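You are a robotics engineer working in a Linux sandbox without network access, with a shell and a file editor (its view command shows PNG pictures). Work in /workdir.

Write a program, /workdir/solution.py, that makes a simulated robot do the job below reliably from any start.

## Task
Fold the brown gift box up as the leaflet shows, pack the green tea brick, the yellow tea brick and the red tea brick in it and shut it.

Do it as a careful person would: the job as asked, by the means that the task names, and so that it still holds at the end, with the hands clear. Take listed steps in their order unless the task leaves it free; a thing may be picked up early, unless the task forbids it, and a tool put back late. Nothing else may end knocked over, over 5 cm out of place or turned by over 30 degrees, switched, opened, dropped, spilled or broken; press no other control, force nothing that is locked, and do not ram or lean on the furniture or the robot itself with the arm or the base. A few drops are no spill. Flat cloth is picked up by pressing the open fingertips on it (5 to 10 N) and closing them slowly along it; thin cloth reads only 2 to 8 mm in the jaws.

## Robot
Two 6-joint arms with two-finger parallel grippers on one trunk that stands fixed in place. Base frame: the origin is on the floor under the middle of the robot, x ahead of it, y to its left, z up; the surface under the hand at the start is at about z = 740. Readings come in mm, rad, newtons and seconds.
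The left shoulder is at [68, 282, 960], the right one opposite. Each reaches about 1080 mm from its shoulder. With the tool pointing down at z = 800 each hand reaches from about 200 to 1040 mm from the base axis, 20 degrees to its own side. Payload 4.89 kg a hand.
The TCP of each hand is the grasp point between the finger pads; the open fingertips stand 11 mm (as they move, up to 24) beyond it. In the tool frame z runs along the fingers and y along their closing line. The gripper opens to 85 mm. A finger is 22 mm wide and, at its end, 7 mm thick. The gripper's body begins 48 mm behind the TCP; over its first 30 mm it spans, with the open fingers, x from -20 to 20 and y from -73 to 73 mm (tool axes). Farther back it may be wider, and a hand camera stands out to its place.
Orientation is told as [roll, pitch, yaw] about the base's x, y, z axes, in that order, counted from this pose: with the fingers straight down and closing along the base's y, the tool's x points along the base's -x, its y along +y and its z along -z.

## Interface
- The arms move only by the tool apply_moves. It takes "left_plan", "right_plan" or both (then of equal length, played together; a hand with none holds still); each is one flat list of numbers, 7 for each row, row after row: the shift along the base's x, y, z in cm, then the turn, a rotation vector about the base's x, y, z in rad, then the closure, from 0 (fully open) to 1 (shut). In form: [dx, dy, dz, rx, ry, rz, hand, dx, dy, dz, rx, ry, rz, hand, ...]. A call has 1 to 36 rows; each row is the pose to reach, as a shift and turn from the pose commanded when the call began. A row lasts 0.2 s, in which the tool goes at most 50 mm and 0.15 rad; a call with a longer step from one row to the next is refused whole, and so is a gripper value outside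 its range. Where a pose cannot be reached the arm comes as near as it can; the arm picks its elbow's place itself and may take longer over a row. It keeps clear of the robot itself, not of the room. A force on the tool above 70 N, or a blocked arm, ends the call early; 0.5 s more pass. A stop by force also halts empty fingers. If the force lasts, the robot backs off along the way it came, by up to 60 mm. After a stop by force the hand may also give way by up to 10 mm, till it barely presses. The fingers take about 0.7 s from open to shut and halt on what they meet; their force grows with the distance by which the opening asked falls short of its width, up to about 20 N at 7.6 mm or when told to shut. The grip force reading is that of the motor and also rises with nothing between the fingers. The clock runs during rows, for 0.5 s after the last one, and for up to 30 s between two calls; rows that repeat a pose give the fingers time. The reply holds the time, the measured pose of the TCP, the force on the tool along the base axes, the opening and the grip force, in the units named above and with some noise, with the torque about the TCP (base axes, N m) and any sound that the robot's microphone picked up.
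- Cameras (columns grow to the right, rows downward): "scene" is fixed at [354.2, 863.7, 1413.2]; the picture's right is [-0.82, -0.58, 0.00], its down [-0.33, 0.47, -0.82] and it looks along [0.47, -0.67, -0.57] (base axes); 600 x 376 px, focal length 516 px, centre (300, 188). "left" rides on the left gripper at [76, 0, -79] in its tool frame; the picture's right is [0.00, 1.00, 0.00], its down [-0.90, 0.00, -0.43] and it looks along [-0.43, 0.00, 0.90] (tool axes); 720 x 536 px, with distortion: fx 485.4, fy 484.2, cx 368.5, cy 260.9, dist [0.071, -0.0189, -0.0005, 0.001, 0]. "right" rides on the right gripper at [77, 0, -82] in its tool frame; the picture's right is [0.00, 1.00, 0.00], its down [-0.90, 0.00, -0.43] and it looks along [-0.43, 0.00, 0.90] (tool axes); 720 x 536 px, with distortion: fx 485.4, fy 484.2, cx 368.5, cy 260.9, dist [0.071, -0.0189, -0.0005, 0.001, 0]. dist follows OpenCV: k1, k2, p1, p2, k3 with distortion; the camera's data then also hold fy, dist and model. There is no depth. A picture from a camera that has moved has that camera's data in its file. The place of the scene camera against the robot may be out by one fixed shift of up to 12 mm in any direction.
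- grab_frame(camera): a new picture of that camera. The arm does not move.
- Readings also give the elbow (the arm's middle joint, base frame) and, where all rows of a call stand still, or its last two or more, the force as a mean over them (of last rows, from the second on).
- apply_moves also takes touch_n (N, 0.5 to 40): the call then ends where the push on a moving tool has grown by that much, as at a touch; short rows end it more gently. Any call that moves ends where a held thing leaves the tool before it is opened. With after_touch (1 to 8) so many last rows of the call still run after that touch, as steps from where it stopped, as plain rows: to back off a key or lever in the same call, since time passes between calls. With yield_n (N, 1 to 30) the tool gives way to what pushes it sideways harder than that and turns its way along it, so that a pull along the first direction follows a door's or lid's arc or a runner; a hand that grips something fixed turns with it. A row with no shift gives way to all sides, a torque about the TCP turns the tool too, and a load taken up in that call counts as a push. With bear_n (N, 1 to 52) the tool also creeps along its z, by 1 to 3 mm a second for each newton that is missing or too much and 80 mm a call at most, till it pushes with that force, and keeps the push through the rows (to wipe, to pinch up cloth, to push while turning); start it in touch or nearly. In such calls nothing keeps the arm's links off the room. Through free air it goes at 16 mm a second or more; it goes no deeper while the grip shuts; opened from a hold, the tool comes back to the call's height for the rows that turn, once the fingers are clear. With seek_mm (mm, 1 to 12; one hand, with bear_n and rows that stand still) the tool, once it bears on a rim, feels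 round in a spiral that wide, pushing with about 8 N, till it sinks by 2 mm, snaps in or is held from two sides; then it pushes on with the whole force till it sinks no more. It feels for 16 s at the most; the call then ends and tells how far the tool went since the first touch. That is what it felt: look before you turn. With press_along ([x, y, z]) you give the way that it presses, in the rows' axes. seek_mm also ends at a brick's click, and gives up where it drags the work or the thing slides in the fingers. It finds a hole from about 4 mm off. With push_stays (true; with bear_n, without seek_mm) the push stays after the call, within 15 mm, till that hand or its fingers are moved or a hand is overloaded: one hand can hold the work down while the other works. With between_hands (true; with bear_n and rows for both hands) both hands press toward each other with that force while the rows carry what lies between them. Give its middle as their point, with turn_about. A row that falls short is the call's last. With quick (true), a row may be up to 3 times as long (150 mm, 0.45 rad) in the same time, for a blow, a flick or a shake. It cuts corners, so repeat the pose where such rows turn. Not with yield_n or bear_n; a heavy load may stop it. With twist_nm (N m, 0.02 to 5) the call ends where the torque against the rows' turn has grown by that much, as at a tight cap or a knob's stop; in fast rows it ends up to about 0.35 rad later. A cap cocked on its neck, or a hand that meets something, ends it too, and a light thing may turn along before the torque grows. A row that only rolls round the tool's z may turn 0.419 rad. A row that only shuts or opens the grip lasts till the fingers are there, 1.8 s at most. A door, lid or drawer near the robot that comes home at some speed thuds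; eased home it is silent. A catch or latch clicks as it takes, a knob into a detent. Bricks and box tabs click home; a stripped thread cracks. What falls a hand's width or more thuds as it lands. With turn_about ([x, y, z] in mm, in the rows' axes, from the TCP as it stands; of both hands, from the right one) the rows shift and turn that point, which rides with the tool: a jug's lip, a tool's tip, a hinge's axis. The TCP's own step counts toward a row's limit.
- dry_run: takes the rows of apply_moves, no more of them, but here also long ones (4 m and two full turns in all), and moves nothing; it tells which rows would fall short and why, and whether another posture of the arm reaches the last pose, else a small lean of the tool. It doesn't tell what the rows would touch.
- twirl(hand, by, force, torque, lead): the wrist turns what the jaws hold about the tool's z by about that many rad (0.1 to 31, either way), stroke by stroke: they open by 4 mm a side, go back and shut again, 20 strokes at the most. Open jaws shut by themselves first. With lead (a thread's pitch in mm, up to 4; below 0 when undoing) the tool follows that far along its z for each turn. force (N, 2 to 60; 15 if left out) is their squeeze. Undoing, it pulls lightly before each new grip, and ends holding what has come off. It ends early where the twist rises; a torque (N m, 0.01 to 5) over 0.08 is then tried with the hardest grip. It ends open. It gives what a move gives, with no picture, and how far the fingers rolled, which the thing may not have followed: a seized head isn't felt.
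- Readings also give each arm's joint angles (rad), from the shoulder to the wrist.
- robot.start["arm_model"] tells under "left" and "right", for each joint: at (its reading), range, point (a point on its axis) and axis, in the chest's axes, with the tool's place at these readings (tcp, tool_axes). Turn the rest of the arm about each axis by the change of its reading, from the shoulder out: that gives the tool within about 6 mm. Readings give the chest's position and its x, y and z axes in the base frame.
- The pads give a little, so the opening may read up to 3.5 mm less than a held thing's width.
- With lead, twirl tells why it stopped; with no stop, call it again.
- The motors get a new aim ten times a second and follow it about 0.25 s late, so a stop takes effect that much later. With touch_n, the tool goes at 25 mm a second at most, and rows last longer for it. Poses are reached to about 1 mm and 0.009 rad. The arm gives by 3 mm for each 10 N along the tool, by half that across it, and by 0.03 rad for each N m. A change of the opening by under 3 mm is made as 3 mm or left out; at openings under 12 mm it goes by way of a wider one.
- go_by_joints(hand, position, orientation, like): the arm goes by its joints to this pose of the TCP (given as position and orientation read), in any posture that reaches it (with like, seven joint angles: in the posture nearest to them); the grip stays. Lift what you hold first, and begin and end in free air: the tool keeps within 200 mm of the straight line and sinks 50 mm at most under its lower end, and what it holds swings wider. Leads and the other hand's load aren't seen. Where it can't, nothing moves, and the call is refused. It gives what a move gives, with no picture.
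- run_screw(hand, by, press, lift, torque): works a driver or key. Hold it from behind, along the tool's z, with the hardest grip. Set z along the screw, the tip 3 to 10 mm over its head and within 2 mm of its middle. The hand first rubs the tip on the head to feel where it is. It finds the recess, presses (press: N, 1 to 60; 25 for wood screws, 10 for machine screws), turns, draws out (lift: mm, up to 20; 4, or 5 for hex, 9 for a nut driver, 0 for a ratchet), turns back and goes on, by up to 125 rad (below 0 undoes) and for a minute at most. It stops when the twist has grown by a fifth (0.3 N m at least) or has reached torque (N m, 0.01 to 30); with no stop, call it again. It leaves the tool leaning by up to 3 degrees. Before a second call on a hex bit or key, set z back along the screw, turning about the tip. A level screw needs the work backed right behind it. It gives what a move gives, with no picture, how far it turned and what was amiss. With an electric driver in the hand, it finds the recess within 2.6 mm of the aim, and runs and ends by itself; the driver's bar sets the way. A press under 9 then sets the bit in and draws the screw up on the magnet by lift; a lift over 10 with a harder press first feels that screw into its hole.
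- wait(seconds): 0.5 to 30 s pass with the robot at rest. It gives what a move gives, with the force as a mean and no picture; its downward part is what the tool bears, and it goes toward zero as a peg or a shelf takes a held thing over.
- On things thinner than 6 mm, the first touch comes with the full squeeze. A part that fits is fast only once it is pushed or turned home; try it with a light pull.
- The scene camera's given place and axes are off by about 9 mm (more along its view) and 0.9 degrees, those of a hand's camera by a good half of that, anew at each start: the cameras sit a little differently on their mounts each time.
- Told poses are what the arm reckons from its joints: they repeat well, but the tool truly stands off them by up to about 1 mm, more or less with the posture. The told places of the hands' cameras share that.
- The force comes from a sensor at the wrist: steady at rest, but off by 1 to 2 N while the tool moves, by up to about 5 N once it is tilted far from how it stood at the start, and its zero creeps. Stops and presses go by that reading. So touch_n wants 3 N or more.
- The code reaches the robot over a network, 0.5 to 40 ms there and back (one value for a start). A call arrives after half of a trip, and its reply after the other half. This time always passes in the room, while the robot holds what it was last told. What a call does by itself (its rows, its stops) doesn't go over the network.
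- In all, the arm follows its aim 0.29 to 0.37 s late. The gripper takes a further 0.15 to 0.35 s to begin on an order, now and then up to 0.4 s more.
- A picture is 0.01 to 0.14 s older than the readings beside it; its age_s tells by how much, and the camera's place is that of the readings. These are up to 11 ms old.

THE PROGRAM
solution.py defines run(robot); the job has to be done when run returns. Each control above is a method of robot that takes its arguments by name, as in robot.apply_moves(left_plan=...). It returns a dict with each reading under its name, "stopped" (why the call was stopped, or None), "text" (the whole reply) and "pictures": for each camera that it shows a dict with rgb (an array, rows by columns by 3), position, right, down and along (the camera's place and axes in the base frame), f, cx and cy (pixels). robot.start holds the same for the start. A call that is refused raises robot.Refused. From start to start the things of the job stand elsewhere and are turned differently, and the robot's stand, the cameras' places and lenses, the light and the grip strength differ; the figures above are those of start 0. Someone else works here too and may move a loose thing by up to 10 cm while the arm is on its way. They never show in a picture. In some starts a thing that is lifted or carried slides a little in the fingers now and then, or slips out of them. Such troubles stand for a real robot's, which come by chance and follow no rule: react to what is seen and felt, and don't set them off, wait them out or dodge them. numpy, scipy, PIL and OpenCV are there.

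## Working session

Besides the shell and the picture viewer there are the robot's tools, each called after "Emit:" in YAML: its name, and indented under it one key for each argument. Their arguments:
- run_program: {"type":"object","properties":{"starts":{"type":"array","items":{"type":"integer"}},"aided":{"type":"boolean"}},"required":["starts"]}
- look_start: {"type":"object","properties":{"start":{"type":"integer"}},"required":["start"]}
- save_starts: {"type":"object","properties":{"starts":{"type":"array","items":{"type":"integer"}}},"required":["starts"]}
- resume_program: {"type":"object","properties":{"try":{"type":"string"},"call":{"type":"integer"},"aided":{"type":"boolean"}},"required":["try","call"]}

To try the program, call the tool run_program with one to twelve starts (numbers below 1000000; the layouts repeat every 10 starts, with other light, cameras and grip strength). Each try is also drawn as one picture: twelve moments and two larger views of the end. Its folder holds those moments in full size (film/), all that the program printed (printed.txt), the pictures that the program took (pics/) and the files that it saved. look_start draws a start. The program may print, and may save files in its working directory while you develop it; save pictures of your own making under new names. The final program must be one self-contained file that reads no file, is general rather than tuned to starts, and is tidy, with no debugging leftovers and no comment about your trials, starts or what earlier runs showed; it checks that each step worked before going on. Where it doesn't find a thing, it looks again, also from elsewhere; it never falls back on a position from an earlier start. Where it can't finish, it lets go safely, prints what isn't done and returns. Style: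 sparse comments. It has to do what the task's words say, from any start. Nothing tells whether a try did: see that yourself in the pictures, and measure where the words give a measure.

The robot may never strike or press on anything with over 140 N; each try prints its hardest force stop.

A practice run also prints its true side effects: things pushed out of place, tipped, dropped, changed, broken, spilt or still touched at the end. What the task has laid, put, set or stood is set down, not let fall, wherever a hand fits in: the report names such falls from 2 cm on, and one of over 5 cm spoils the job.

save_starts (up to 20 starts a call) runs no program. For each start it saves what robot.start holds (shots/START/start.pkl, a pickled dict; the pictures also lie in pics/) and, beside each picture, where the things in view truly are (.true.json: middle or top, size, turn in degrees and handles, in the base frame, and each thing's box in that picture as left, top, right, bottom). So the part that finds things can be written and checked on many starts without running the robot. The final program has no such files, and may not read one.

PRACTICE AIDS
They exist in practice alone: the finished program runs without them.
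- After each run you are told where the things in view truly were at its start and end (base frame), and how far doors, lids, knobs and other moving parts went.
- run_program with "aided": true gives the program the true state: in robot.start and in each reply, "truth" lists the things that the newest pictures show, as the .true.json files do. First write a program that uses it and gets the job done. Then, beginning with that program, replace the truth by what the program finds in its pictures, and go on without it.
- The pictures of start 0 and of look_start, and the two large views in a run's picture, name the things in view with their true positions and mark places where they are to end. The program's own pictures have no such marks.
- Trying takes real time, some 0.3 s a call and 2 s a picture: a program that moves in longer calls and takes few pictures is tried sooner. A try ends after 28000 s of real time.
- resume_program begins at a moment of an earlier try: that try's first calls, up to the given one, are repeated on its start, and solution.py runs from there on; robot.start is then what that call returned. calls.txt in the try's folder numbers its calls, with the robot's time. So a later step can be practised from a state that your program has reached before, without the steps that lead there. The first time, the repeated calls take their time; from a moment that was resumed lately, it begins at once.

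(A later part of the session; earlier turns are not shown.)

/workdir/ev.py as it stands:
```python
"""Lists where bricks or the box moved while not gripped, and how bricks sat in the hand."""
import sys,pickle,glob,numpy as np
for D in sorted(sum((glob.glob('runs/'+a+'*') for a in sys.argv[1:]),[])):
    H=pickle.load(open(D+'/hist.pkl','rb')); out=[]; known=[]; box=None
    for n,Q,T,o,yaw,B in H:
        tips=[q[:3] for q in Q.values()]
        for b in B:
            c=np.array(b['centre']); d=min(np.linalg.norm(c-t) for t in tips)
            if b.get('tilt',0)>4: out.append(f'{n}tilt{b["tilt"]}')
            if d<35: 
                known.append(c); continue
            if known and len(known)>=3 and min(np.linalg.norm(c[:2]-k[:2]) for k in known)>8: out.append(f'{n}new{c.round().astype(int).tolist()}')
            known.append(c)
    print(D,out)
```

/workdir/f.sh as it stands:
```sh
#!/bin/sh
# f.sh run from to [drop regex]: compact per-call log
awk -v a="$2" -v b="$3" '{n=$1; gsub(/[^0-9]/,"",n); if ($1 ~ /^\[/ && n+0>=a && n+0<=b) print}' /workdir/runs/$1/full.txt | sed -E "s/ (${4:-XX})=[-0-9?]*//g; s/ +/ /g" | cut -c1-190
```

Emit:
run_program:
  starts: [11,16,20,22,23,24,27,28]
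  aided: true

```text
start 11: the program ran to its end; ended at 933 s after 317 calls; force stops 0; side effects: none; picture: runs/040_start11/film.png
truly, at the start (base frame, mm): brown gift box middle [766.0, -71.0, 741.0], turned -62.0 degrees; tea brick middle [890.0, -291.0, 749.0], turned 43.0 degrees; brown gift box inside top [768.0, -70.0, 743.0], turned -62.0 degrees; tea brick middle [1066.0, -199.0, 749.0], turned -117.0 degrees; tea brick middle [855.0, 220.0, 749.0], turned 92.0 degrees; brown gift box right front ear middle [739.0, -209.0, 741.0], turned to -0.0 degrees (shut 90.0, open 0.0); brown gift box left front ear middle [636.0, -16.0, 741.0], turned to -0.0 degrees (shut 90.0, open 0.0); brown gift box left side middle [715.0, 26.0, 741.0], turned to 0.0 degrees (shut 90.0, open 0.0); brown gift box left back ear middle [791.0, 66.0, 741.0], turned to 0.0 degrees (shut 90.0, open 0.0); brown gift box inner wall middle [644.0, -135.0, 741.0], turned to -0.0 degrees (shut 90.0, open 0.0); brown gift box right side middle [817.0, -167.0, 741.0], turned to 0.0 degrees (shut 90.0, open 0.0); brown gift box wall top middle [667.0, -124.0, 741.0], turned to -0.0 degrees (shut 90.0, open 0.0); brown gift box front wall middle [690.0, -111.0, 741.0], turned to -0.0 degrees (shut 90.0, open 0.0); brown gift box left lid wing middle [871.0, 97.0, 741.0], turned to 0.0 degrees (shut 90.0, open 0.0)
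truly, at the end (base frame, mm): brown gift box middle [731.0, 2.0, 741.0], turned -180.0 degrees; brown gift box right front ear middle [673.0, 63.0, 764.0], turned to 89.6 degrees (shut 90.0, open 0.0); brown gift box right back ear middle [670.0, -59.0, 764.0], turned to 89.4 degrees (shut 90.0, open 0.0); brown gift box right lid wing middle [649.0, -3.0, 770.0], turned to 90.1 degrees (shut 90.0, open 0.0); brown gift box wall top middle [731.0, 63.0, 787.0], turned to 84.8 degrees (shut 90.0, open 0.0); brown gift box right side middle [644.0, 2.0, 764.0], turned to 89.9 degrees (shut 90.0, open 0.0); brown gift box lid flap middle [731.0, 55.0, 769.0], turned to 86.8 degrees (shut 90.0, open 0.0); brown gift box front wall middle [731.0, 66.0, 764.0], turned to 89.4 degrees (shut 90.0, open 0.0); brown gift box inner wall middle [731.0, 59.0, 765.0], turned to 94.3 degrees (shut 90.0, open 0.0); brown gift box lid middle [731.0, -5.0, 787.0], turned to 92.6 degrees (shut 90.0, open 0.0); brown gift box back wall middle [731.0, -63.0, 764.0], turned to 87.1 degrees (shut 90.0, open 0.0); brown gift box left side middle [818.0, 2.0, 764.0], turned to 89.9 degrees (shut 90.0, open 0.0)
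truly, parts that move: brown gift box right front ear turns from 90 (shut) to 0 (open) degrees: -0 at the start, -40.6 to 140.7 on the way, 89.6 at the end; brown gift box left front ear turns from 90 (shut) to 0 (open) degrees: -0 at the start, -43.8 to 141 on the way, 89.6 at the end; brown gift box left side turns from 90 (shut) to 0 (open) degrees: 0 at the start, 0 to 150.2 on the way, 89.9 at the end; brown gift box left back ear turns from 90 (shut) to 0 (open) degrees: 0 at the start, -43.8 to 147.4 on the way, 89.3 at the end; brown gift box inner wall turns from 90 (shut) to 0 (open) degrees: -0 at the start, -0 to 109.7 on the way, 94.3 at the end; brown gift box right side turns from 90 (shut) to 0 (open) degrees: 0 at the start, 0 to 149.4 on the way, 89.9 at the end; brown gift box wall top turns from 90 (shut) to 0 (open) degrees: -0 at the start, -0 to 98 on the way, 84.8 at the end; brown gift box front wall turns from 90 (shut) to 0 (open) degrees: -0 at the start, -0.1 to 92.1 on the way, 89.4 at the end

start 16: the program ran to its end; ended at 1130 s after 413 calls; force stops 0; side effects: none; picture: runs/040_start16/film.png
truly, at the start (base frame, mm): brown gift box middle [846.0, 55.0, 741.0], turned 59.0 degrees; tea brick middle [735.0, -181.0, 749.0], turned -124.0 degrees; brown gift box inside top [845.0, 56.0, 743.0], turned 59.0 degrees; tea brick middle [932.0, -279.0, 749.0], turned 35.0 degrees; tea brick middle [912.0, 314.0, 749.0], turned 12.0 degrees; brown gift box lid flap middle [637.0, 183.0, 741.0], turned to -0.0 degrees (shut 90.0, open 0.0); brown gift box right lid wing middle [752.0, 229.0, 741.0], turned to 0.0 degrees (shut 90.0, open 0.0); brown gift box lid middle [703.0, 143.0, 741.0], turned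 to -0.0 degrees (shut 90.0, open 0.0); brown gift box right back ear middle [829.0, 193.0, 741.0], turned to 0.0 degrees (shut 90.0, open 0.0); brown gift box left lid wing middle [649.0, 60.0, 741.0], turned to 0.0 degrees (shut 90.0, open 0.0); brown gift box back wall middle [772.0, 101.0, 741.0], turned to -0.0 degrees (shut 90.0, open 0.0); brown gift box left back ear middle [716.0, 7.0, 741.0], turned to 0.0 degrees (shut 90.0, open 0.0); brown gift box right side middle [903.0, 149.0, 741.0], turned to -0.0 degrees (shut 90.0, open 0.0); brown gift box left side middle [789.0, -38.0, 741.0], turned to 0.0 degrees (shut 90.0, open 0.0); brown gift box left front ear middle [865.0, -84.0, 741.0], turned to -0.0 degrees (shut 90.0, open 0.0)
truly, at the end (base frame, mm): brown gift box middle [781.0, 4.0, 741.0], turned 180.0 degrees; brown gift box right front ear middle [723.0, 65.0, 764.0], turned to 89.6 degrees (shut 90.0, open 0.0); brown gift box right back ear middle [720.0, -57.0, 764.0], turned to 89.4 degrees (shut 90.0, open 0.0); brown gift box right lid wing middle [699.0, -1.0, 770.0], turned to 88.5 degrees (shut 90.0, open 0.0); brown gift box right side middle [695.0, 4.0, 764.0], turned to 89.9 degrees (shut 90.0, open 0.0); brown gift box wall top middle [781.0, 65.0, 787.0], turned to 83.3 degrees (shut 90.0, open 0.0); brown gift box lid flap middle [781.0, 56.0, 769.0], turned to 86.9 degrees (shut 90.0, open 0.0); brown gift box front wall middle [781.0, 68.0, 764.0], turned to 89.4 degrees (shut 90.0, open 0.0); brown gift box lid middle [781.0, -3.0, 787.0], turned to 92.5 degrees (shut 90.0, open 0.0); brown gift box inner wall middle [781.0, 61.0, 765.0], turned to 95.7 degrees (shut 90.0, open 0.0); brown gift box back wall middle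 [781.0, -62.0, 764.0], turned to 87.1 degrees (shut 90.0, open 0.0); brown gift box left side middle [868.0, 4.0, 764.0], turned to 89.8 degrees (shut 90.0, open 0.0)
truly, parts that move: brown gift box lid flap turns from 90 (shut) to 0 (open) degrees: -0 at the start, -0 to 103.2 on the way, 86.9 at the end; brown gift box right lid wing turns from 90 (shut) to 0 (open) degrees: 0 at the start, 0 to 149.7 on the way, 88.5 at the end; brown gift box lid turns from 90 (shut) to 0 (open) degrees: -0 at the start, -1.3 to 92.5 on the way, 92.5 at the end; brown gift box right back ear turns from 90 (shut) to 0 (open) degrees: 0 at the start, -45.7 to 149.2 on the way, 89.4 at the end; brown gift box left lid wing turns from 90 (shut) to 0 (open) degrees: 0 at the start, 0 to 150.4 on the way, 88.9 at the end; brown gift box back wall turns from 90 (shut) to 0 (open) degrees: -0 at the start, -0.4 to 90.6 on the way, 87.1 at the end; brown gift box left back ear turns from 90 (shut) to 0 (open) degrees: 0 at the start, -31.9 to 148.8 on the way, 89.3 at the end; brown gift box right side turns from 90 (shut) to 0 (open) degrees: -0 at the start, -0 to 150.7 on the way, 89.9 at the end

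start 20: the program ran to its end; ended at 903 s after 301 calls; force stops 0; side effects: none; picture: runs/040_start20/film.png
truly, at the start (base frame, mm): brown gift box middle [776.0, 100.0, 741.0], turned -113.0 degrees; tea brick middle [710.0, -158.0, 749.0], turned -48.0 degrees; brown gift box inside top [778.0, 99.0, 743.0], turned -113.0 degrees; tea brick middle [834.0, -204.0, 749.0], turned 38.0 degrees; tea brick middle [638.0, 356.0, 749.0], turned 41.0 degrees; brown gift box left front ear middle [737.0, 235.0, 741.0], turned to -0.0 degrees (shut 90.0, open 0.0); brown gift box inner wall middle [649.0, 154.0, 741.0], turned to 0.0 degrees (shut 90.0, open 0.0); brown gift box wall top middle [673.0, 144.0, 741.0], turned to -0.0 degrees (shut 90.0, open 0.0); brown gift box front wall middle [696.0, 134.0, 741.0], turned to -0.0 degrees (shut 90.0, open 0.0); brown gift box left side middle [819.0, 200.0, 741.0], turned to 0.0 degrees (shut 90.0, open 0.0); brown gift box right front ear middle [651.0, 35.0, 741.0], turned to -0.0 degrees (shut 90.0, open 0.0); brown gift box right side middle [733.0, 0.0, 741.0], turned to 0.0 degrees (shut 90.0, open 0.0); brown gift box right back ear middle [813.0, -34.0, 741.0], turned to 0.0 degrees (shut 90.0, open 0.0); brown gift box left back ear middle [898.0, 166.0, 741.0], turned to 0.0 degrees (shut 90.0, open 0.0); brown gift box back wall middle [856.0, 66.0, 741.0], turned to -0.0 degrees (shut 90.0, open 0.0); brown gift box right lid wing middle [895.0, -58.0, 741.0], turned to 0.0 degrees (shut 90.0, open 0.0)
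truly, at the end (base frame, mm): brown gift box middle [683.0, 2.0, 741.0], turned -180.0 degrees; brown gift box inside top [683.0, 1.0, 743.0], turned -180.0 degrees; brown gift box right back ear middle [622.0, -59.0, 764.0], turned to 89.4 degrees (shut 90.0, open 0.0); brown gift box right front ear middle [624.0, 63.0, 764.0], turned to 89.6 degrees (shut 90.0, open 0.0); brown gift box right lid wing middle [600.0, -3.0, 770.0], turned to 87.7 degrees (shut 90.0, open 0.0); brown gift box wall top middle [682.0, 63.0, 787.0], turned to 86.0 degrees (shut 90.0, open 0.0); brown gift box right side middle [596.0, 2.0, 764.0], turned to 90.1 degrees (shut 90.0, open 0.0); brown gift box lid middle [683.0, -5.0, 787.0], turned to 92.6 degrees (shut 90.0, open 0.0); brown gift box lid flap middle [682.0, 55.0, 769.0], turned to 86.8 degrees (shut 90.0, open 0.0); brown gift box front wall middle [682.0, 67.0, 764.0], turned to 89.4 degrees (shut 90.0, open 0.0); brown gift box back wall middle [683.0, -63.0, 764.0], turned to 87.1 degrees (shut 90.0, open 0.0); brown gift box inner wall middle [682.0, 60.0, 765.0], turned to 93.1 degrees (shut 90.0, open 0.0); brown gift box left side middle [769.0, 3.0, 764.0], turned to 89.7 degrees (shut 90.0, open 0.0)
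truly, parts that move: brown gift box left front ear turns from 90 (shut) to 0 (open) degrees: -0 at the start, -33.1 to 141.3 on the way, 89.6 at the end; brown gift box inner wall turns from 90 (shut) to 0 (open) degrees: 0 at the start, 0 to 109 on the way, 93.1 at the end; brown gift box wall top turns from 90 (shut) to 0 (open) degrees: -0 at the start, -0 to 98.6 on the way, 86 at the end; brown gift box front wall turns from 90 (shut) to 0 (open) degrees: -0 at the start, -0.1 to 91.8 on the way, 89.4 at the end; brown gift box left side turns from 90 (shut) to 0 (open) degrees: 0 at the start, 0 to 147.6 on the way, 89.7 at the end; brown gift box right front ear turns from 90 (shut) to 0 (open) degrees: -0 at the start, -49 to 139.5 on the way, 89.6 at the end; brown gift box right side turns from 90 (shut) to 0 (open) degrees: 0 at the start, 0 to 151.6 on the way, 90.1 at the end; brown gift box right back ear turns from 90 (shut) to 0 (open) degrees: 0 at the start, -49 to 148.8 on the way, 89.4 at the end

start 22: the program ran to its end; ended at 969 s after 330 calls; force stops 0; side effects: none; picture: runs/040_start22/film.png
truly, at the start (base frame, mm): brown gift box middle [828.0, 2.0, 741.0], turned 4.0 degrees; tea brick middle [796.0, -297.0, 749.0], turned -111.0 degrees; brown gift box inside top [828.0, 3.0, 743.0], turned 4.0 degrees; tea brick middle [626.0, -77.0, 749.0], turned 127.0 degrees; tea brick middle [840.0, 342.0, 749.0], turned -61.0 degrees; brown gift box left lid wing middle [716.0, 164.0, 741.0], turned to 0.0 degrees (shut 90.0, open 0.0); brown gift box left front ear middle [726.0, -96.0, 741.0], turned to -0.0 degrees (shut 90.0, open 0.0); brown gift box inner wall middle [838.0, -136.0, 741.0], turned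 to 0.0 degrees (shut 90.0, open 0.0); brown gift box wall top middle [836.0, -111.0, 741.0], turned to -0.0 degrees (shut 90.0, open 0.0); brown gift box left back ear middle [713.0, 79.0, 741.0], turned to 0.0 degrees (shut 90.0, open 0.0); brown gift box front wall middle [834.0, -85.0, 741.0], turned to -0.0 degrees (shut 90.0, open 0.0); brown gift box lid flap middle [809.0, 246.0, 741.0], turned to 0.0 degrees (shut 90.0, open 0.0); brown gift box lid middle [815.0, 169.0, 741.0], turned to -0.0 degrees (shut 90.0, open 0.0); brown gift box left side middle [719.0, -7.0, 741.0], turned to 0.0 degrees (shut 90.0, open 0.0)
truly, at the end (base frame, mm): brown gift box middle [681.0, 4.0, 741.0], turned 180.0 degrees; brown gift box right front ear middle [623.0, 65.0, 764.0], turned to 89.6 degrees (shut 90.0, open 0.0); brown gift box right back ear middle [619.0, -57.0, 764.0], turned to 89.4 degrees (shut 90.0, open 0.0); brown gift box right lid wing middle [598.0, 0.0, 770.0], turned to 87.7 degrees (shut 90.0, open 0.0); brown gift box right side middle [594.0, 5.0, 764.0], turned to 90.0 degrees (shut 90.0, open 0.0); brown gift box wall top middle [681.0, 65.0, 787.0], turned to 84.1 degrees (shut 90.0, open 0.0); brown gift box lid flap middle [681.0, 57.0, 769.0], turned to 86.8 degrees (shut 90.0, open 0.0); brown gift box front wall middle [681.0, 68.0, 764.0], turned to 89.4 degrees (shut 90.0, open 0.0); brown gift box inner wall middle [681.0, 61.0, 765.0], turned to 94.9 degrees (shut 90.0, open 0.0); brown gift box lid middle [681.0, -3.0, 787.0], turned to 92.6 degrees (shut 90.0, open 0.0); brown gift box back wall middle [680.0, -61.0, 764.0], turned to 87.1 degrees (shut 90.0, open 0.0); brown gift box left side middle [767.0, 4.0, 764.0],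 turned to 89.9 degrees (shut 90.0, open 0.0)
truly, parts that move: brown gift box left lid wing turns from 90 (shut) to 0 (open) degrees: 0 at the start, 0 to 149.9 on the way, 88.5 at the end; brown gift box left front ear turns from 90 (shut) to 0 (open) degrees: -0 at the start, -43.4 to 141.3 on the way, 89.6 at the end; brown gift box inner wall turns from 90 (shut) to 0 (open) degrees: 0 at the start, 0 to 108.4 on the way, 94.9 at the end; brown gift box wall top turns from 90 (shut) to 0 (open) degrees: -0 at the start, -0 to 98.2 on the way, 84.1 at the end; brown gift box left back ear turns from 90 (shut) to 0 (open) degrees: 0 at the start, -43.4 to 148.9 on the way, 89.3 at the end; brown gift box front wall turns from 90 (shut) to 0 (open) degrees: -0 at the start, -0.1 to 91.7 on the way, 89.4 at the end; brown gift box lid flap turns from 90 (shut) to 0 (open) degrees: 0 at the start, 0 to 102.7 on the way, 86.8 at the end; brown gift box lid turns from 90 (shut) to 0 (open) degrees: -0 at the start, -1.3 to 92.6 on the way, 92.6 at the end

start 23: the program ran to its end; ended at 882 s after 296 calls; force stops 0; side effects: none; picture: runs/040_start23/film.png
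truly, at the start (base frame, mm): brown gift box middle [765.0, -35.0, 741.0], turned -103.0 degrees; tea brick middle [724.0, -254.0, 749.0], turned 126.0 degrees; brown gift box inside top [767.0, -35.0, 743.0], turned -103.0 degrees; tea brick middle [1018.0, -207.0, 749.0], turned -94.0 degrees; tea brick middle [838.0, 320.0, 749.0], turned 35.0 degrees; brown gift box right front ear middle [654.0, -121.0, 741.0], turned to -0.0 degrees (shut 90.0, open 0.0); brown gift box left front ear middle [702.0, 91.0, 741.0], turned to -0.0 degrees (shut 90.0, open 0.0); brown gift box inner wall middle [631.0, -4.0, 741.0], turned to -0.0 degrees (shut 90.0, open 0.0); brown gift box wall top middle [655.0, -10.0, 741.0], turned to -0.0 degrees (shut 90.0, open 0.0); brown gift box left side middle [789.0, 72.0, 741.0], turned to 0.0 degrees (shut 90.0, open 0.0); brown gift box right side middle [741.0, -141.0, 741.0], turned to 0.0 degrees (shut 90.0, open 0.0); brown gift box front wall middle [681.0, -16.0, 741.0], turned to -0.0 degrees (shut 90.0, open 0.0); brown gift box left back ear middle [873.0, 53.0, 741.0], turned to 0.0 degrees (shut 90.0, open 0.0); brown gift box right back ear middle [826.0, -160.0, 741.0], turned to 0.0 degrees (shut 90.0, open 0.0)
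truly, at the end (base frame, mm): brown gift box middle [731.0, 5.0, 741.0], turned 180.0 degrees; brown gift box right front ear middle [673.0, 66.0, 764.0], turned to 89.6 degrees (shut 90.0, open 0.0); brown gift box right back ear middle [670.0, -55.0, 764.0], turned to 89.4 degrees (shut 90.0, open 0.0); brown gift box right lid wing middle [649.0, 1.0, 770.0], turned to 89.7 degrees (shut 90.0, open 0.0); brown gift box right side middle [644.0, 6.0, 764.0], turned to 89.9 degrees (shut 90.0, open 0.0); brown gift box wall top middle [731.0, 66.0, 787.0], turned to 86.1 degrees (shut 90.0, open 0.0); brown gift box lid flap middle [731.0, 58.0, 769.0], turned to 86.8 degrees (shut 90.0, open 0.0); brown gift box front wall middle [731.0, 70.0, 764.0], turned to 89.3 degrees (shut 90.0, open 0.0); brown gift box inner wall middle [731.0, 62.0, 765.0], turned to 93.0 degrees (shut 90.0, open 0.0); brown gift box lid middle [731.0, -2.0, 787.0], turned to 92.6 degrees (shut 90.0, open 0.0); brown gift box back wall middle [731.0, -60.0, 764.0], turned to 87.1 degrees (shut 90.0, open 0.0); brown gift box left side middle [817.0, 5.0, 764.0], turned to 89.9 degrees (shut 90.0, open 0.0)
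truly, parts that move: brown gift box right front ear turns from 90 (shut) to 0 (open) degrees: -0 at the start, -40.5 to 139 on the way, 89.6 at the end; brown gift box left front ear turns from 90 (shut) to 0 (open) degrees: -0 at the start, -38.8 to 140.5 on the way, 89.6 at the end; brown gift box inner wall turns from 90 (shut) to 0 (open) degrees: -0 at the start, -0 to 109.3 on the way, 93 at the end; brown gift box wall top turns from 90 (shut) to 0 (open) degrees: -0 at the start, -0 to 98.2 on the way, 86.1 at the end; brown gift box left side turns from 90 (shut) to 0 (open) degrees: 0 at the start, 0 to 149 on the way, 89.9 at the end; brown gift box right side turns from 90 (shut) to 0 (open) degrees: 0 at the start, 0 to 149.4 on the way, 89.9 at the end; brown gift box front wall turns from 90 (shut) to 0 (open) degrees: -0 at the start, -0 to 92.1 on the way, 89.3 at the end; brown gift box left back ear turns from 90 (shut) to 0 (open) degrees: 0 at the start, -38.8 to 147.3 on the way, 89.3 at the end

start 24: the program ran to its end; ended at 926 s after 308 calls; force stops 0; side effects: none; picture: runs/040_start24/film.png
truly, at the start (base frame, mm): brown gift box middle [773.0, 18.0, 741.0], turned -108.0 degrees; tea brick middle [724.0, -216.0, 749.0], turned 74.0 degrees; brown gift box inside top [775.0, 17.0, 743.0], turned -108.0 degrees; tea brick middle [841.0, -227.0, 749.0], turned -44.0 degrees; tea brick middle [848.0, 279.0, 749.0], turned 22.0 degrees; brown gift box right front ear middle [655.0, -59.0, 741.0], turned to -0.0 degrees (shut 90.0, open 0.0); brown gift box right side middle [740.0, -86.0, 741.0], turned to 0.0 degrees (shut 90.0, open 0.0); brown gift box right back ear middle [822.0, -112.0, 741.0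], turned to 0.0 degrees (shut 90.0, open 0.0); brown gift box front wall middle [690.0, 44.0, 741.0], turned to -0.0 degrees (shut 90.0, open 0.0); brown gift box wall top middle [666.0, 52.0, 741.0], turned to -0.0 degrees (shut 90.0, open 0.0); brown gift box right lid wing middle [906.0, -128.0, 741.0], turned to 0.0 degrees (shut 90.0, open 0.0); brown gift box inner wall middle [641.0, 59.0, 741.0], turned to -0.0 degrees (shut 90.0, open 0.0); brown gift box back wall middle [856.0, -8.0, 741.0], turned to -0.0 degrees (shut 90.0, open 0.0); brown gift box left front ear middle [721.0, 149.0, 741.0], turned to -0.0 degrees (shut 90.0, open 0.0); brown gift box lid middle [933.0, -33.0, 741.0], turned to -0.0 degrees (shut 90.0, open 0.0)
truly, at the end (base frame, mm): brown gift box middle [731.0, 4.0, 741.0], turned 180.0 degrees; brown gift box right front ear middle [673.0, 66.0, 764.0], turned to 89.6 degrees (shut 90.0, open 0.0); brown gift box right back ear middle [669.0, -56.0, 764.0], turned to 89.4 degrees (shut 90.0, open 0.0); brown gift box right lid wing middle [649.0, 0.0, 769.0], turned to 89.8 degrees (shut 90.0, open 0.0); brown gift box right side middle [644.0, 5.0, 764.0], turned to 89.9 degrees (shut 90.0, open 0.0); brown gift box wall top middle [731.0, 65.0, 787.0], turned to 84.6 degrees (shut 90.0, open 0.0); brown gift box lid flap middle [731.0, 57.0, 767.0], turned to 85.9 degrees (shut 90.0, open 0.0); brown gift box front wall middle [731.0, 69.0, 764.0], turned to 89.4 degrees (shut 90.0, open 0.0); brown gift box inner wall middle [731.0, 62.0, 765.0], turned to 94.8 degrees (shut 90.0, open 0.0); brown gift box back wall middle [730.0, -61.0, 764.0], turned to 87.2 degrees (shut 90.0, open 0.0); brown gift box lid middle [731.0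, -3.0, 786.0], turned to 93.4 degrees (shut 90.0, open 0.0); brown gift box left side middle [817.0, 4.0, 764.0], turned to 89.9 degrees (shut 90.0, open 0.0)
truly, parts that move: brown gift box right front ear turns from 90 (shut) to 0 (open) degrees: -0 at the start, -39.4 to 140.5 on the way, 89.6 at the end; brown gift box right side turns from 90 (shut) to 0 (open) degrees: 0 at the start, 0 to 149.1 on the way, 89.9 at the end; brown gift box right back ear turns from 90 (shut) to 0 (open) degrees: 0 at the start, -39.4 to 149.8 on the way, 89.4 at the end; brown gift box front wall turns from 90 (shut) to 0 (open) degrees: -0 at the start, -0.1 to 92 on the way, 89.4 at the end; brown gift box wall top turns from 90 (shut) to 0 (open) degrees: -0 at the start, -0 to 98.2 on the way, 84.6 at the end; brown gift box right lid wing turns from 90 (shut) to 0 (open) degrees: 0 at the start, 0 to 151.4 on the way, 89.8 at the end; brown gift box inner wall turns from 90 (shut) to 0 (open) degrees: -0 at the start, -0 to 108.9 on the way, 94.8 at the end; brown gift box back wall turns from 90 (shut) to 0 (open) degrees: -0 at the start, -0.4 to 90.6 on the way, 87.2 at the end

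start 27: the program ran to its end; ended at 902 s after 292 calls; force stops 0; side effects: none; picture: runs/040_start27/film.png
truly, at the start (base frame, mm): brown gift box middle [774.0, 102.0, 741.0], turned -159.0 degrees; tea brick middle [736.0, -190.0, 749.0], turned 12.0 degrees; brown gift box inside top [775.0, 101.0, 743.0], turned -159.0 degrees; tea brick middle [811.0, -279.0, 749.0], turned 98.0 degrees; tea brick middle [908.0, 383.0, 749.0], turned 78.0 degrees; brown gift box right back ear middle [703.0, -17.0, 741.0], turned to 0.0 degrees (shut 90.0, open 0.0); brown gift box right lid wing middle [742.0, -93.0, 741.0], turned to 0.0 degrees (shut 90.0, open 0.0); brown gift box right side middle [672.0, 64.0, 741.0], turned to 0.0 degrees (shut 90.0, open 0.0); brown gift box inner wall middle [725.0, 231.0, 741.0], turned to 0.0 degrees (shut 90.0, open 0.0); brown gift box wall top middle [734.0, 208.0, 741.0], turned to -0.0 degrees (shut 90.0, open 0.0); brown gift box right front ear middle [641.0, 147.0, 741.0], turned to -0.0 degrees (shut 90.0, open 0.0); brown gift box front wall middle [744.0, 183.0, 741.0], turned to -0.0 degrees (shut 90.0, open 0.0); brown gift box lid middle [833.0, -55.0, 741.0], turned to -0.0 degrees (shut 90.0, open 0.0); brown gift box back wall middle [805.0, 21.0, 741.0], turned to -0.0 degrees (shut 90.0, open 0.0); brown gift box lid flap middle [861.0, -127.0, 741.0], turned to 0.0 degrees (shut 90.0, open 0.0); brown gift box left front ear middle [845.0, 224.0, 741.0], turned to -0.0 degrees (shut 90.0, open 0.0)
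truly, at the end (base frame, mm): brown gift box middle [681.0, 4.0, 741.0], turned -180.0 degrees; brown gift box right front ear middle [623.0, 65.0, 764.0], turned to 89.6 degrees (shut 90.0, open 0.0); brown gift box right back ear middle [620.0, -57.0, 764.0], turned to 89.4 degrees (shut 90.0, open 0.0); brown gift box right lid wing middle [599.0, -1.0, 770.0], turned to 90.2 degrees (shut 90.0, open 0.0); brown gift box right side middle [595.0, 4.0, 764.0], turned to 89.9 degrees (shut 90.0, open 0.0); brown gift box wall top middle [681.0, 65.0, 787.0], turned to 85.0 degrees (shut 90.0, open 0.0); brown gift box lid flap middle [681.0, 57.0, 769.0], turned to 86.8 degrees (shut 90.0, open 0.0); brown gift box front wall middle [681.0, 68.0, 764.0], turned to 89.4 degrees (shut 90.0, open 0.0); brown gift box inner wall middle [681.0, 61.0, 765.0], turned to 94.1 degrees (shut 90.0, open 0.0); brown gift box lid middle [681.0, -3.0, 787.0], turned to 92.7 degrees (shut 90.0, open 0.0); brown gift box back wall middle [681.0, -61.0, 764.0], turned to 87.1 degrees (shut 90.0, open 0.0); brown gift box left side middle [768.0, 4.0, 764.0], turned to 89.9 degrees (shut 90.0, open 0.0)
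truly, parts that move: brown gift box right back ear turns from 90 (shut) to 0 (open) degrees: 0 at the start, -44.8 to 149.9 on the way, 89.4 at the end; brown gift box right lid wing turns from 90 (shut) to 0 (open) degrees: 0 at the start, 0 to 152.9 on the way, 90.2 at the end; brown gift box right side turns from 90 (shut) to 0 (open) degrees: 0 at the start, 0 to 150.5 on the way, 89.9 at the end; brown gift box inner wall turns from 90 (shut) to 0 (open) degrees: 0 at the start, 0 to 109.4 on the way, 94.1 at the end; brown gift box wall top turns from 90 (shut) to 0 (open) degrees: -0 at the start, -0 to 98.4 on the way, 85 at the end; brown gift box right front ear turns from 90 (shut) to 0 (open) degrees: -0 at the start, -44.8 to 140.7 on the way, 89.6 at the end; brown gift box front wall turns from 90 (shut) to 0 (open) degrees: -0 at the start, -0.1 to 91.6 on the way, 89.4 at the end; brown gift box lid turns from 90 (shut) to 0 (open) degrees: -0 at the start, -1.3 to 92.7 on the way, 92.7 at the end

start 28: the program ran to its end; ended at 950 s after 323 calls; force stops 0; side effects: none; picture: runs/040_start28/film.png
truly, at the start (base frame, mm): brown gift box middle [764.0, 79.0, 741.0], turned -50.0 degrees; tea brick middle [852.0, -215.0, 749.0], turned -41.0 degrees; brown gift box inside top [766.0, 80.0, 743.0], turned -50.0 degrees; tea brick middle [933.0, -74.0, 749.0], turned -119.0 degrees; tea brick middle [755.0, 339.0, 749.0], turned 171.0 degrees; brown gift box inner wall middle [659.0, -10.0, 741.0], turned to 0.0 degrees (shut 90.0, open 0.0); brown gift box wall top middle [678.0, 6.0, 741.0], turned to -0.0 degrees (shut 90.0, open 0.0); brown gift box front wall middle [698.0, 23.0, 741.0], turned to -0.0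 degrees (shut 90.0, open 0.0); brown gift box right front ear middle [766.0, -62.0, 741.0], turned to -0.0 degrees (shut 90.0, open 0.0); brown gift box left side middle [694.0, 162.0, 741.0], turned to 0.0 degrees (shut 90.0, open 0.0); brown gift box left back ear middle [760.0, 218.0, 741.0], turned to 0.0 degrees (shut 90.0, open 0.0); brown gift box left front ear middle [626.0, 105.0, 741.0], turned to -0.0 degrees (shut 90.0, open 0.0); brown gift box left lid wing middle [831.0, 265.0, 741.0], turned to 0.0 degrees (shut 90.0, open 0.0); brown gift box right side middle [835.0, -4.0, 741.0], turned to 0.0 degrees (shut 90.0, open 0.0); brown gift box back wall middle [831.0, 135.0, 741.0], turned to -0.0 degrees (shut 90.0, open 0.0)
truly, at the end (base frame, mm): brown gift box middle [680.0, 3.0, 741.0], turned -180.0 degrees; brown gift box inside top [680.0, 1.0, 743.0], turned -180.0 degrees; brown gift box right front ear middle [622.0, 64.0, 764.0], turned to 89.6 degrees (shut 90.0, open 0.0); brown gift box right back ear middle [619.0, -58.0, 764.0], turned to 89.4 degrees (shut 90.0, open 0.0); brown gift box right lid wing middle [598.0, -2.0, 770.0], turned to 90.3 degrees (shut 90.0, open 0.0); brown gift box wall top middle [680.0, 64.0, 787.0], turned to 85.3 degrees (shut 90.0, open 0.0); brown gift box right side middle [594.0, 3.0, 764.0], turned to 90.0 degrees (shut 90.0, open 0.0); brown gift box lid flap middle [680.0, 56.0, 769.0], turned to 86.8 degrees (shut 90.0, open 0.0); brown gift box lid middle [680.0, -4.0, 787.0], turned to 92.6 degrees (shut 90.0, open 0.0); brown gift box front wall middle [680.0, 67.0, 764.0], turned to 89.4 degrees (shut 90.0, open 0.0); brown gift box inner wall middle [680.0, 60.0, 765.0], turned to 93.7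 degrees (shut 90.0, open 0.0); brown gift box back wall middle [680.0, -62.0, 764.0], turned to 87.1 degrees (shut 90.0, open 0.0); brown gift box left side middle [767.0, 3.0, 764.0], turned to 89.9 degrees (shut 90.0, open 0.0)
truly, parts that move: brown gift box inner wall turns from 90 (shut) to 0 (open) degrees: 0 at the start, 0 to 109 on the way, 93.7 at the end; brown gift box wall top turns from 90 (shut) to 0 (open) degrees: -0 at the start, -0 to 98.4 on the way, 85.3 at the end; brown gift box front wall turns from 90 (shut) to 0 (open) degrees: -0 at the start, -0.1 to 91.7 on the way, 89.4 at the end; brown gift box right front ear turns from 90 (shut) to 0 (open) degrees: -0 at the start, -47.6 to 140.7 on the way, 89.6 at the end; brown gift box left side turns from 90 (shut) to 0 (open) degrees: 0 at the start, 0 to 150 on the way, 89.9 at the end; brown gift box left back ear turns from 90 (shut) to 0 (open) degrees: 0 at the start, -43 to 148.1 on the way, 89.3 at the end; brown gift box left front ear turns from 90 (shut) to 0 (open) degrees: -0 at the start, -43.1 to 140.6 on the way, 89.6 at the end; brown gift box left lid wing turns from 90 (shut) to 0 (open) degrees: 0 at the start, 0 to 153 on the way, 90.6 at the end
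```

```bash
cd /workdir; grep -E "STOP|TEXT|FAILED|END|MOVED" runs/040_*/log.txt | grep -v click | cut -c1-220; python3 ev.py 040 | cut -c1-200 | head -60
```

```text
runs/040_start11/log.txt:END 317 1076s BW=87 FW=89 IW=94 LBE=89? LFE=90 LW=89? LS=90? LID=93 FL=87 RBE=89 RFE=90 RW=90 RS=90 WT=85
runs/040_start16/log.txt:  [265] STOP stopped in row 10 (right hand): the held thing left the tool; the commanded pose is now the measured one
runs/040_start16/log.txt:  [331] STOP stopped in row 10 (right hand): the held thing left the tool; the commanded pose is now the measured one
runs/040_start16/log.txt:  [384] STOP stopped in row 17 (left hand): the force on the tool changed by as much as was asked; the commanded pose now l
runs/040_start16/log.txt:END 413 1256s BW=87 FW=89 IW=96 LBE=89? LFE=90 LW=89? LS=90? LID=92 FL=87 RBE=89 RFE=90 RW=88 RS=90 WT=83
runs/040_start20/log.txt:END 301 928s BW=87 FW=89 IW=93 LBE=89? LFE=90 LW=91? LS=90? LID=93 FL=87 RBE=89 RFE=90 RW=88 RS=90 WT=86
runs/040_start22/log.txt:  [32] STOP stopped in row 7 (right hand): the held thing left the tool; the commanded pose is now the measured one
runs/040_start22/log.txt:END 330 991s BW=87 FW=89 IW=95 LBE=89? LFE=90 LW=88? LS=90? LID=93 FL=87 RBE=89 RFE=90 RW=88 RS=90 WT=84
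runs/040_start23/log.txt:END 296 945s BW=87 FW=89 IW=93 LBE=89? LFE=90 LW=88? LS=90? LID=93 FL=87 RBE=89 RFE=90 RW=90 RS=90 WT=86
runs/040_start24/log.txt:END 308 1048s BW=87 FW=89 IW=95 LBE=89? LFE=90 LW=88? LS=90? LID=93 FL=86 RBE=89 RFE=90 RW=90 RS=90 WT=85
runs/040_start27/log.txt:END 292 936s BW=87 FW=89 IW=94 LBE=89? LFE=90 LW=89? LS=90? LID=93 FL=87 RBE=89 RFE=90 RW=90 RS=90 WT=85
runs/040_start28/log.txt:  [43] STOP stopped in row 5 (right hand): the held thing left the tool; the commanded pose is now the measured one
runs/040_start28/log.txt:  [294] STOP stopped in row 17 (left hand): the force on the tool changed by as much as was asked; the commanded pose now l
runs/040_start28/log.txt:END 323 969s BW=87 FW=89 IW=94 LBE=89? LFE=90 LW=91? LS=90? LID=93 FL=87 RBE=89 RFE=90 RW=90 RS=90 WT=85
runs/040_start11 ['239 tilt6']
runs/040_start16 ['264 tilt12', '265 new[935, -13, 749]', '309 tilt12', '310 tilt18', '331 new[927, -328, 749]', '357 tilt12', '358 tilt12']
runs/040_start20 ['27 new[650, -146, 749]']
runs/040_start22 ['32 new[640, -127, 749]']
runs/040_start23 ['218 tilt6']
runs/040_start24 ['229 tilt6']
runs/040_start27 []
runs/040_start28 []
```

View /workdir/runs/040_start24/film.png

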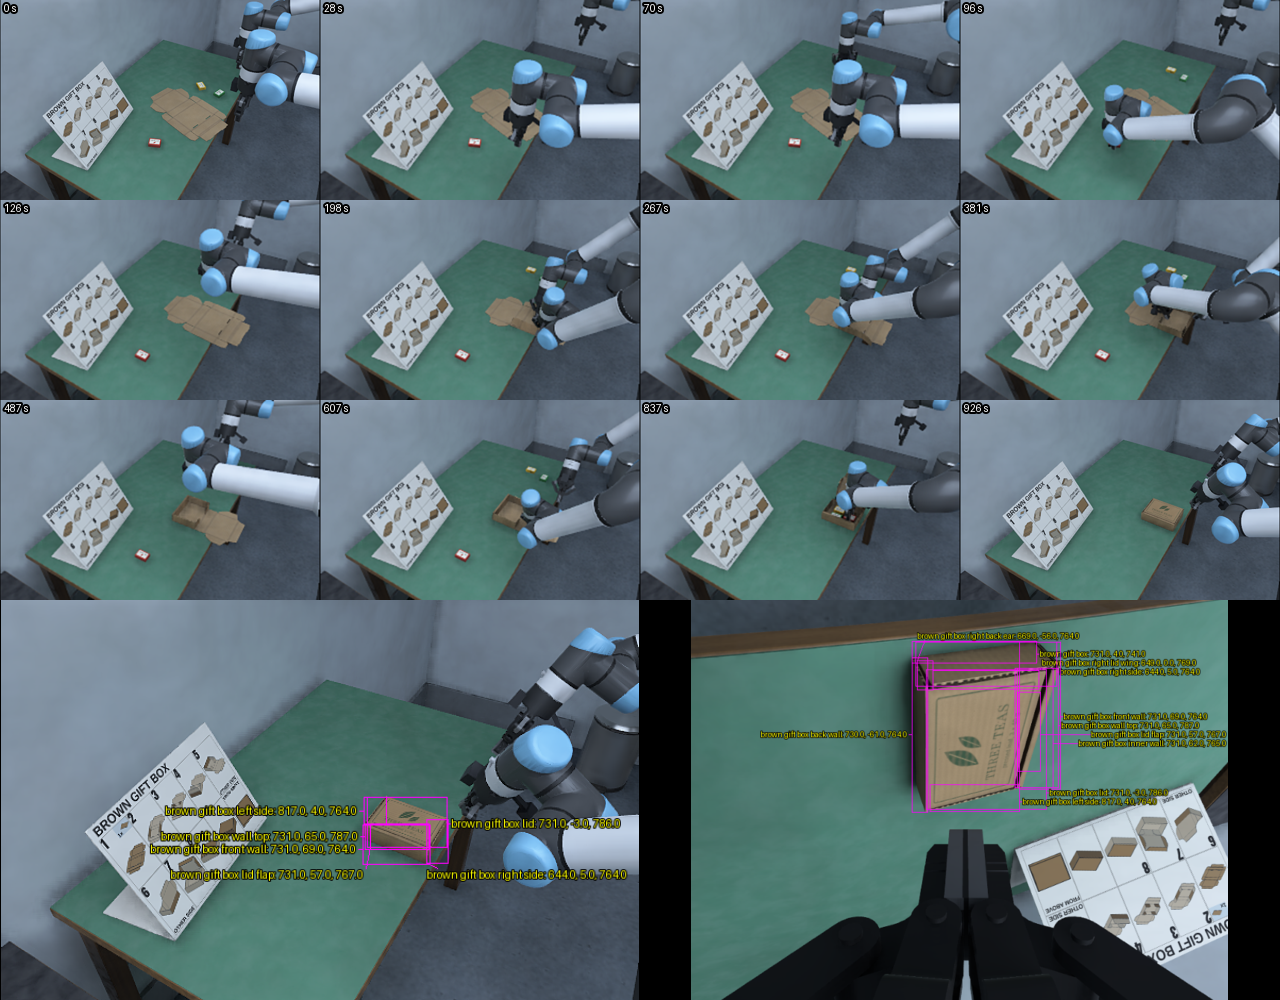

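```bash
cd /workdir && sh f.sh 040_start16 255 275 'BW|FW|IW|LBE|LFE|LW|LS|LID|FL|RBE|RFE|RW|RS|WT'; echo ...; sh f.sh 040_start16 300 335 'BW|FW|IW|LBE|LFE|LW|LS|LID|FL|RBE|RFE|RW|RS|WT'; echo ...;  sh f.sh 040_start16 372 392 'BW|FW|IW|LBE|LFE|LW|LS|LID|FL|RBE|RFE|RW|RS|WT'
```

```text
 [255] fit q1.00 [780.9 1.2 -89.9] err[-0.1 1.2 0.1]
 [255] fit q1.00 [780.9 1.2 -89.9] err[-0.1 1.2 0.1] |
[256] l:[399 180 260] F[-0.1 -0.3 -0.2] r:[-372 -24 127] F[-0.2 0.4 0.2] w80.1 box[-1 0] -0 
 [257] bricks z18 yellow[ 905.6 -369.6 0. 19.8] err[0.6 0.4 0. 1.8] green[ 807. -369.5 90.1 20.5] err[1. 0.5 0.1 2.5] 
[258] r:[-371 -25 39] F[0. 0.2 0.2] w80.1 box[-1 0] -0 
 [259] bricks z18 green[ 806.9 -369.3 -90. 18.6] err[0.9 0.7 0. 0.6] 
[260] r:[-371 -25 33] F[-0.2 0.4 0.1] w80.1 box[-1 0] -0 
[261] r:[-371 -25 8] F[0.1 0.2 0.4] w80.1 box[-1 0] -0 
[262] r:[-371 -25 9] F[-0.1 0.4 -0.6] w55.9 box[-1 0] -0 
[263] r:[-300 -160 37] F[-0.2 0.5 -0.7] w55.9 box[-1 0] -0 
[264] r:[ -70 -159 37] F[-0.2 0.6 -0.7] w55.9 box[-1 0] -0 
 [265] STOP stopped in row 10 (right hand): the held thing left the tool; the commanded pose is now the measured one
[265] r:[ 23 -140 35] F[-0.2 0.2 -0.7] w46.1 box[-1 0] -0 
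[266] r:[ 23 -140 35] F[ 0.1 0.6 -0.4] w63.9 box[-1 0] -0 
[267] l:[ 72 105 265] F[ 0.5 0.5 -1.1] r:[-150 105 264] F[0. 0.2 0.3] box[-1 0] -0 
 [269] fit q1.00 [780.9 1. -89.9] err[-0.1 1. 0.1]
 [269] fit q1.00 [780.9 1. -89.9] err[-0.1 1. 0.1] |
[270] r:[-401 181 261] F[ 0.3 0.6 -0.1] box[-1 0] -0 
[271] l:[ 0 -13 140] F[ 0.3 -0.4 0.1] box[-1 0] -0 
 [272] bricks z21 
[273] l:[ 0 -2 112] F[ 0.4 -0.2 -0.1] box[-1 0] -0 
 [274] bricks z21 
[275] l:[ 0 -14 187] F[0.1 0.4 0.2] box[-1 0] -0 
...
 [300] bricks z21 
[301] l:[399 180 260] F[ 0.1 -0.4 0.1] r:[-371 -24 127] F[0. 0.1 0.2] w79.6 box[-1 0] -0 
 [302] bricks z18 yellow[ 905.4 -369.4 0.1 19.1] err[0.4 0.6 0.1 1.1] green[ 808.1 -369.9 -89.9 20. ] err[0.1 0.1 0.1 2. ] 
[303] r:[-371 -27 39] F[0.1 0.4 0.2] w79.6 box[-1 0] -0 
 [304] bricks z18 green[ 808.3 -369.9 -89.8 18.6] err[0.3 0.1 0.2 0.6] 
[305] r:[-371 -27 33] F[-0.3 0.7 0.2] w79.6 box[-1 0] -0 
[306] r:[-371 -27 7] F[0.1 0.3 0.5] w79.6 box[-1 0] -0 
[307] r:[-371 -27 9] F[ 0. 0.6 -1. ] w55.9 box[-1 0] -0 
[308] r:[-300 -160 37] F[ 0. 0.5 -0.4] w55.9 box[-1 0] -0 
[309] r:[ -70 -159 37] F[ 0. 0.5 -1. ] w55.9 box[-1 0] -0 
[310] r:[ 26 -140 37] F[-0.4 0.4 -0.9] w55.9 box[-1 0] -0 
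[311] r:[ 26 -26 74] F[ 0.3 0.1 -0.7] w55.9 box[-1 0] -0 
[312] r:[ 26 -26 74] F[ 0.3 0.1 -0.6] w55.9 box[-1 0] -0 
 [313] bricks z83 green[807. 25.3 0.4 86.1] err[ 0. -1.7 0.4 0.1] 
[314] r:[ 28 -26 74] F[-0.2 0.7 -0.9] w55.9 box[-1 0] -0 
[315] r:[ 28 -26 11] F[-0.3 0.2 -0.5] w55.9 box[-1 0] -0 
[316] r:[ 28 -26 10] F[-0.1 0.4 0.3] w62.1 box[-1 0] -0 
[317] r:[ 28 -26 70] F[ 0. 0.1 -0.6] w62.1 box[-1 0] -0 
[318] l:[ 72 105 265] F[ 0.5 0.7 -0.9] r:[-151 105 265] F[-0.2 0.4 0.1] box[-1 0] -0 
 [320] fit q1.00 [780.9 1. -89.9] err[-0.1 1. 0.1]
 [320] fit q1.00 [780.9 1. -89.9] err[-0.1 1. 0.1] |
[321] r:[-400 182 261] F[ 0.3 0.6 -0.6] box[-1 0] -0 
[322] l:[ 0 -14 139] F[ 0.6 -0.2 -0.2] box[-1 0] -0 
 [323] bricks z21 green[807.5 30.5 0. 23.1] err[0.5 2.5 0. 2.1] 
[324] l:[399 180 260] F[ 0.4 -0.1 -0.3] r:[-371 -125 127] F[0.2 0.8 0. ] w80.4 box[-1 0] -0 
 [325] bricks z18 yellow[ 905.8 -369.5 0.1 20. ] err[0.8 0.5 0.1 2. ] 
[326] r:[-371 -124 39] F[-0.1 0.7 -0.1] w80.4 box[-1 0] -0 
 [327] bricks z18 yellow[ 905.7 -369.4 -0.1 18.8] err[ 0.7 0.6 -0.1 0.8] 
[328] r:[-371 -124 33] F[-0.1 0.2 -0.1] w80.4 box[-1 0] -0 
[329] r:[-371 -124 7] F[-0.3 0.2 0.3] w80.4 box[-1 0] -0 
[330] r:[-371 -124 9] F[-0.3 0.2 -0.5] w55.9 box[-1 0] -0 
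 [331] STOP stopped in row 10 (right hand): the held thing left the tool; the commanded pose is now the measured one
[331] r:[-309 -156 35] F[-0.3 0. -0.5] w46.4 box[-1 0] -0 
[332] r:[-308 -156 35] F[-0.1 0.1 -0.2] w64.4 box[-1 0] -0 
[333] l:[ 72 105 265] F[ 0.8 0.2 -0.6] r:[-151 105 264] F[-0.6 -0.1 0.1] box[-1 0] -0 
 [335] fit q1.00 [780.8 1. -89.9] err[-0.2 1. 0.1]
 [335] fit q1.00 [780.8 1. -89.9] err[-0.2 1. 0.1] |
...
[372] l:[ 369 -125 127] F[ 0.2 -0.2 0.3] w63.9 r:[-400 182 261] F[ 0. 0.3 -0.4] box[-1 0] -0 
 [373] bricks z18 red[904.8 372.5 0.4 20.2] err[0.8 1.5 0.4 2.2] 
[374] l:[ 371 -125 39] F[ 0.2 -0. -0.3] w63.9 box[-1 0] -0 
 [375] bricks z18 red[904.7 373. 0.1 18.5] err[0.7 2. 0.1 0.5] 
[376] l:[ 371 -125 33] F[ 0.3 -0.2 -0.2] w63.9 box[-1 0] -0 
[377] l:[ 372 -125 7] F[ 0.6 -0.1 0.2] w63.9 box[-1 0] -0 
[378] l:[ 371 -125 8] F[ 0.5 -0.3 -0.5] w40.0 box[-1 0] -0 
[379] l:[180 -60 36] F[ 0.7 -0.3 -0.7] w40.0 box[-1 0] -0 
[380] l:[-1 41 73] F[ 0.9 -0.1 -0.7] w40.0 box[-1 0] -0 
[381] l:[-1 41 73] F[ 0.9 -0. -0.7] w40.0 box[-1 0] -0 
 [382] bricks z83 red[737.8 2.5 -0.1 80.8] err[-2.2 2.5 -0.1 0.8] 
[383] l:[-3 37 73] F[ 0.7 0.2 -0.9] w40.0 box[-1 0] -0 
 [384] STOP stopped in row 17 (left hand): the force on the tool changed by as much as was asked; the commanded pose now l
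[384] l:[-4 37 14] F[ 0.6 -0.1 0.4] w40.0 box[-1 0] -0 
[385] l:[-4 37 13] F[ 0.4 -0.3 -0.2] w46.1 box[-1 0] -0 
[386] l:[-4 37 70] F[ 0.3 -0.2 -0.9] w46.1 box[-1 0] -0 
[387] l:[ 71 105 265] F[ 0. 0.2 -1. ] r:[-151 105 265] F[-0.4 0.4 0.5] box[-1 0] -0 
 [389] fit q1.00 [780.9 1. -89.9] err[-0.1 1. 0.1]
 [389] fit q1.00 [780.9 1. -89.9] err[-0.1 1. 0.1] |
[390] r:[-401 182 260] F[0.5 0.2 0. ] box[-1 0] -0 
[391] l:[ 0 -13 140] F[ 0.5 -0.2 0. ] box[-1 0] -0 
 [392] bricks z21 yellow[807.9 -23.8 -0.1 23.4] err[-0.1 2.2 -0.1 2.4] green[807.4 30.4 -0. 23.3] err[ 0.4 2.4 -0. 2.3] red[744.2 -1.3 -0. 24.7] err[ 0.2 1.7 -0. 3.7] 
```

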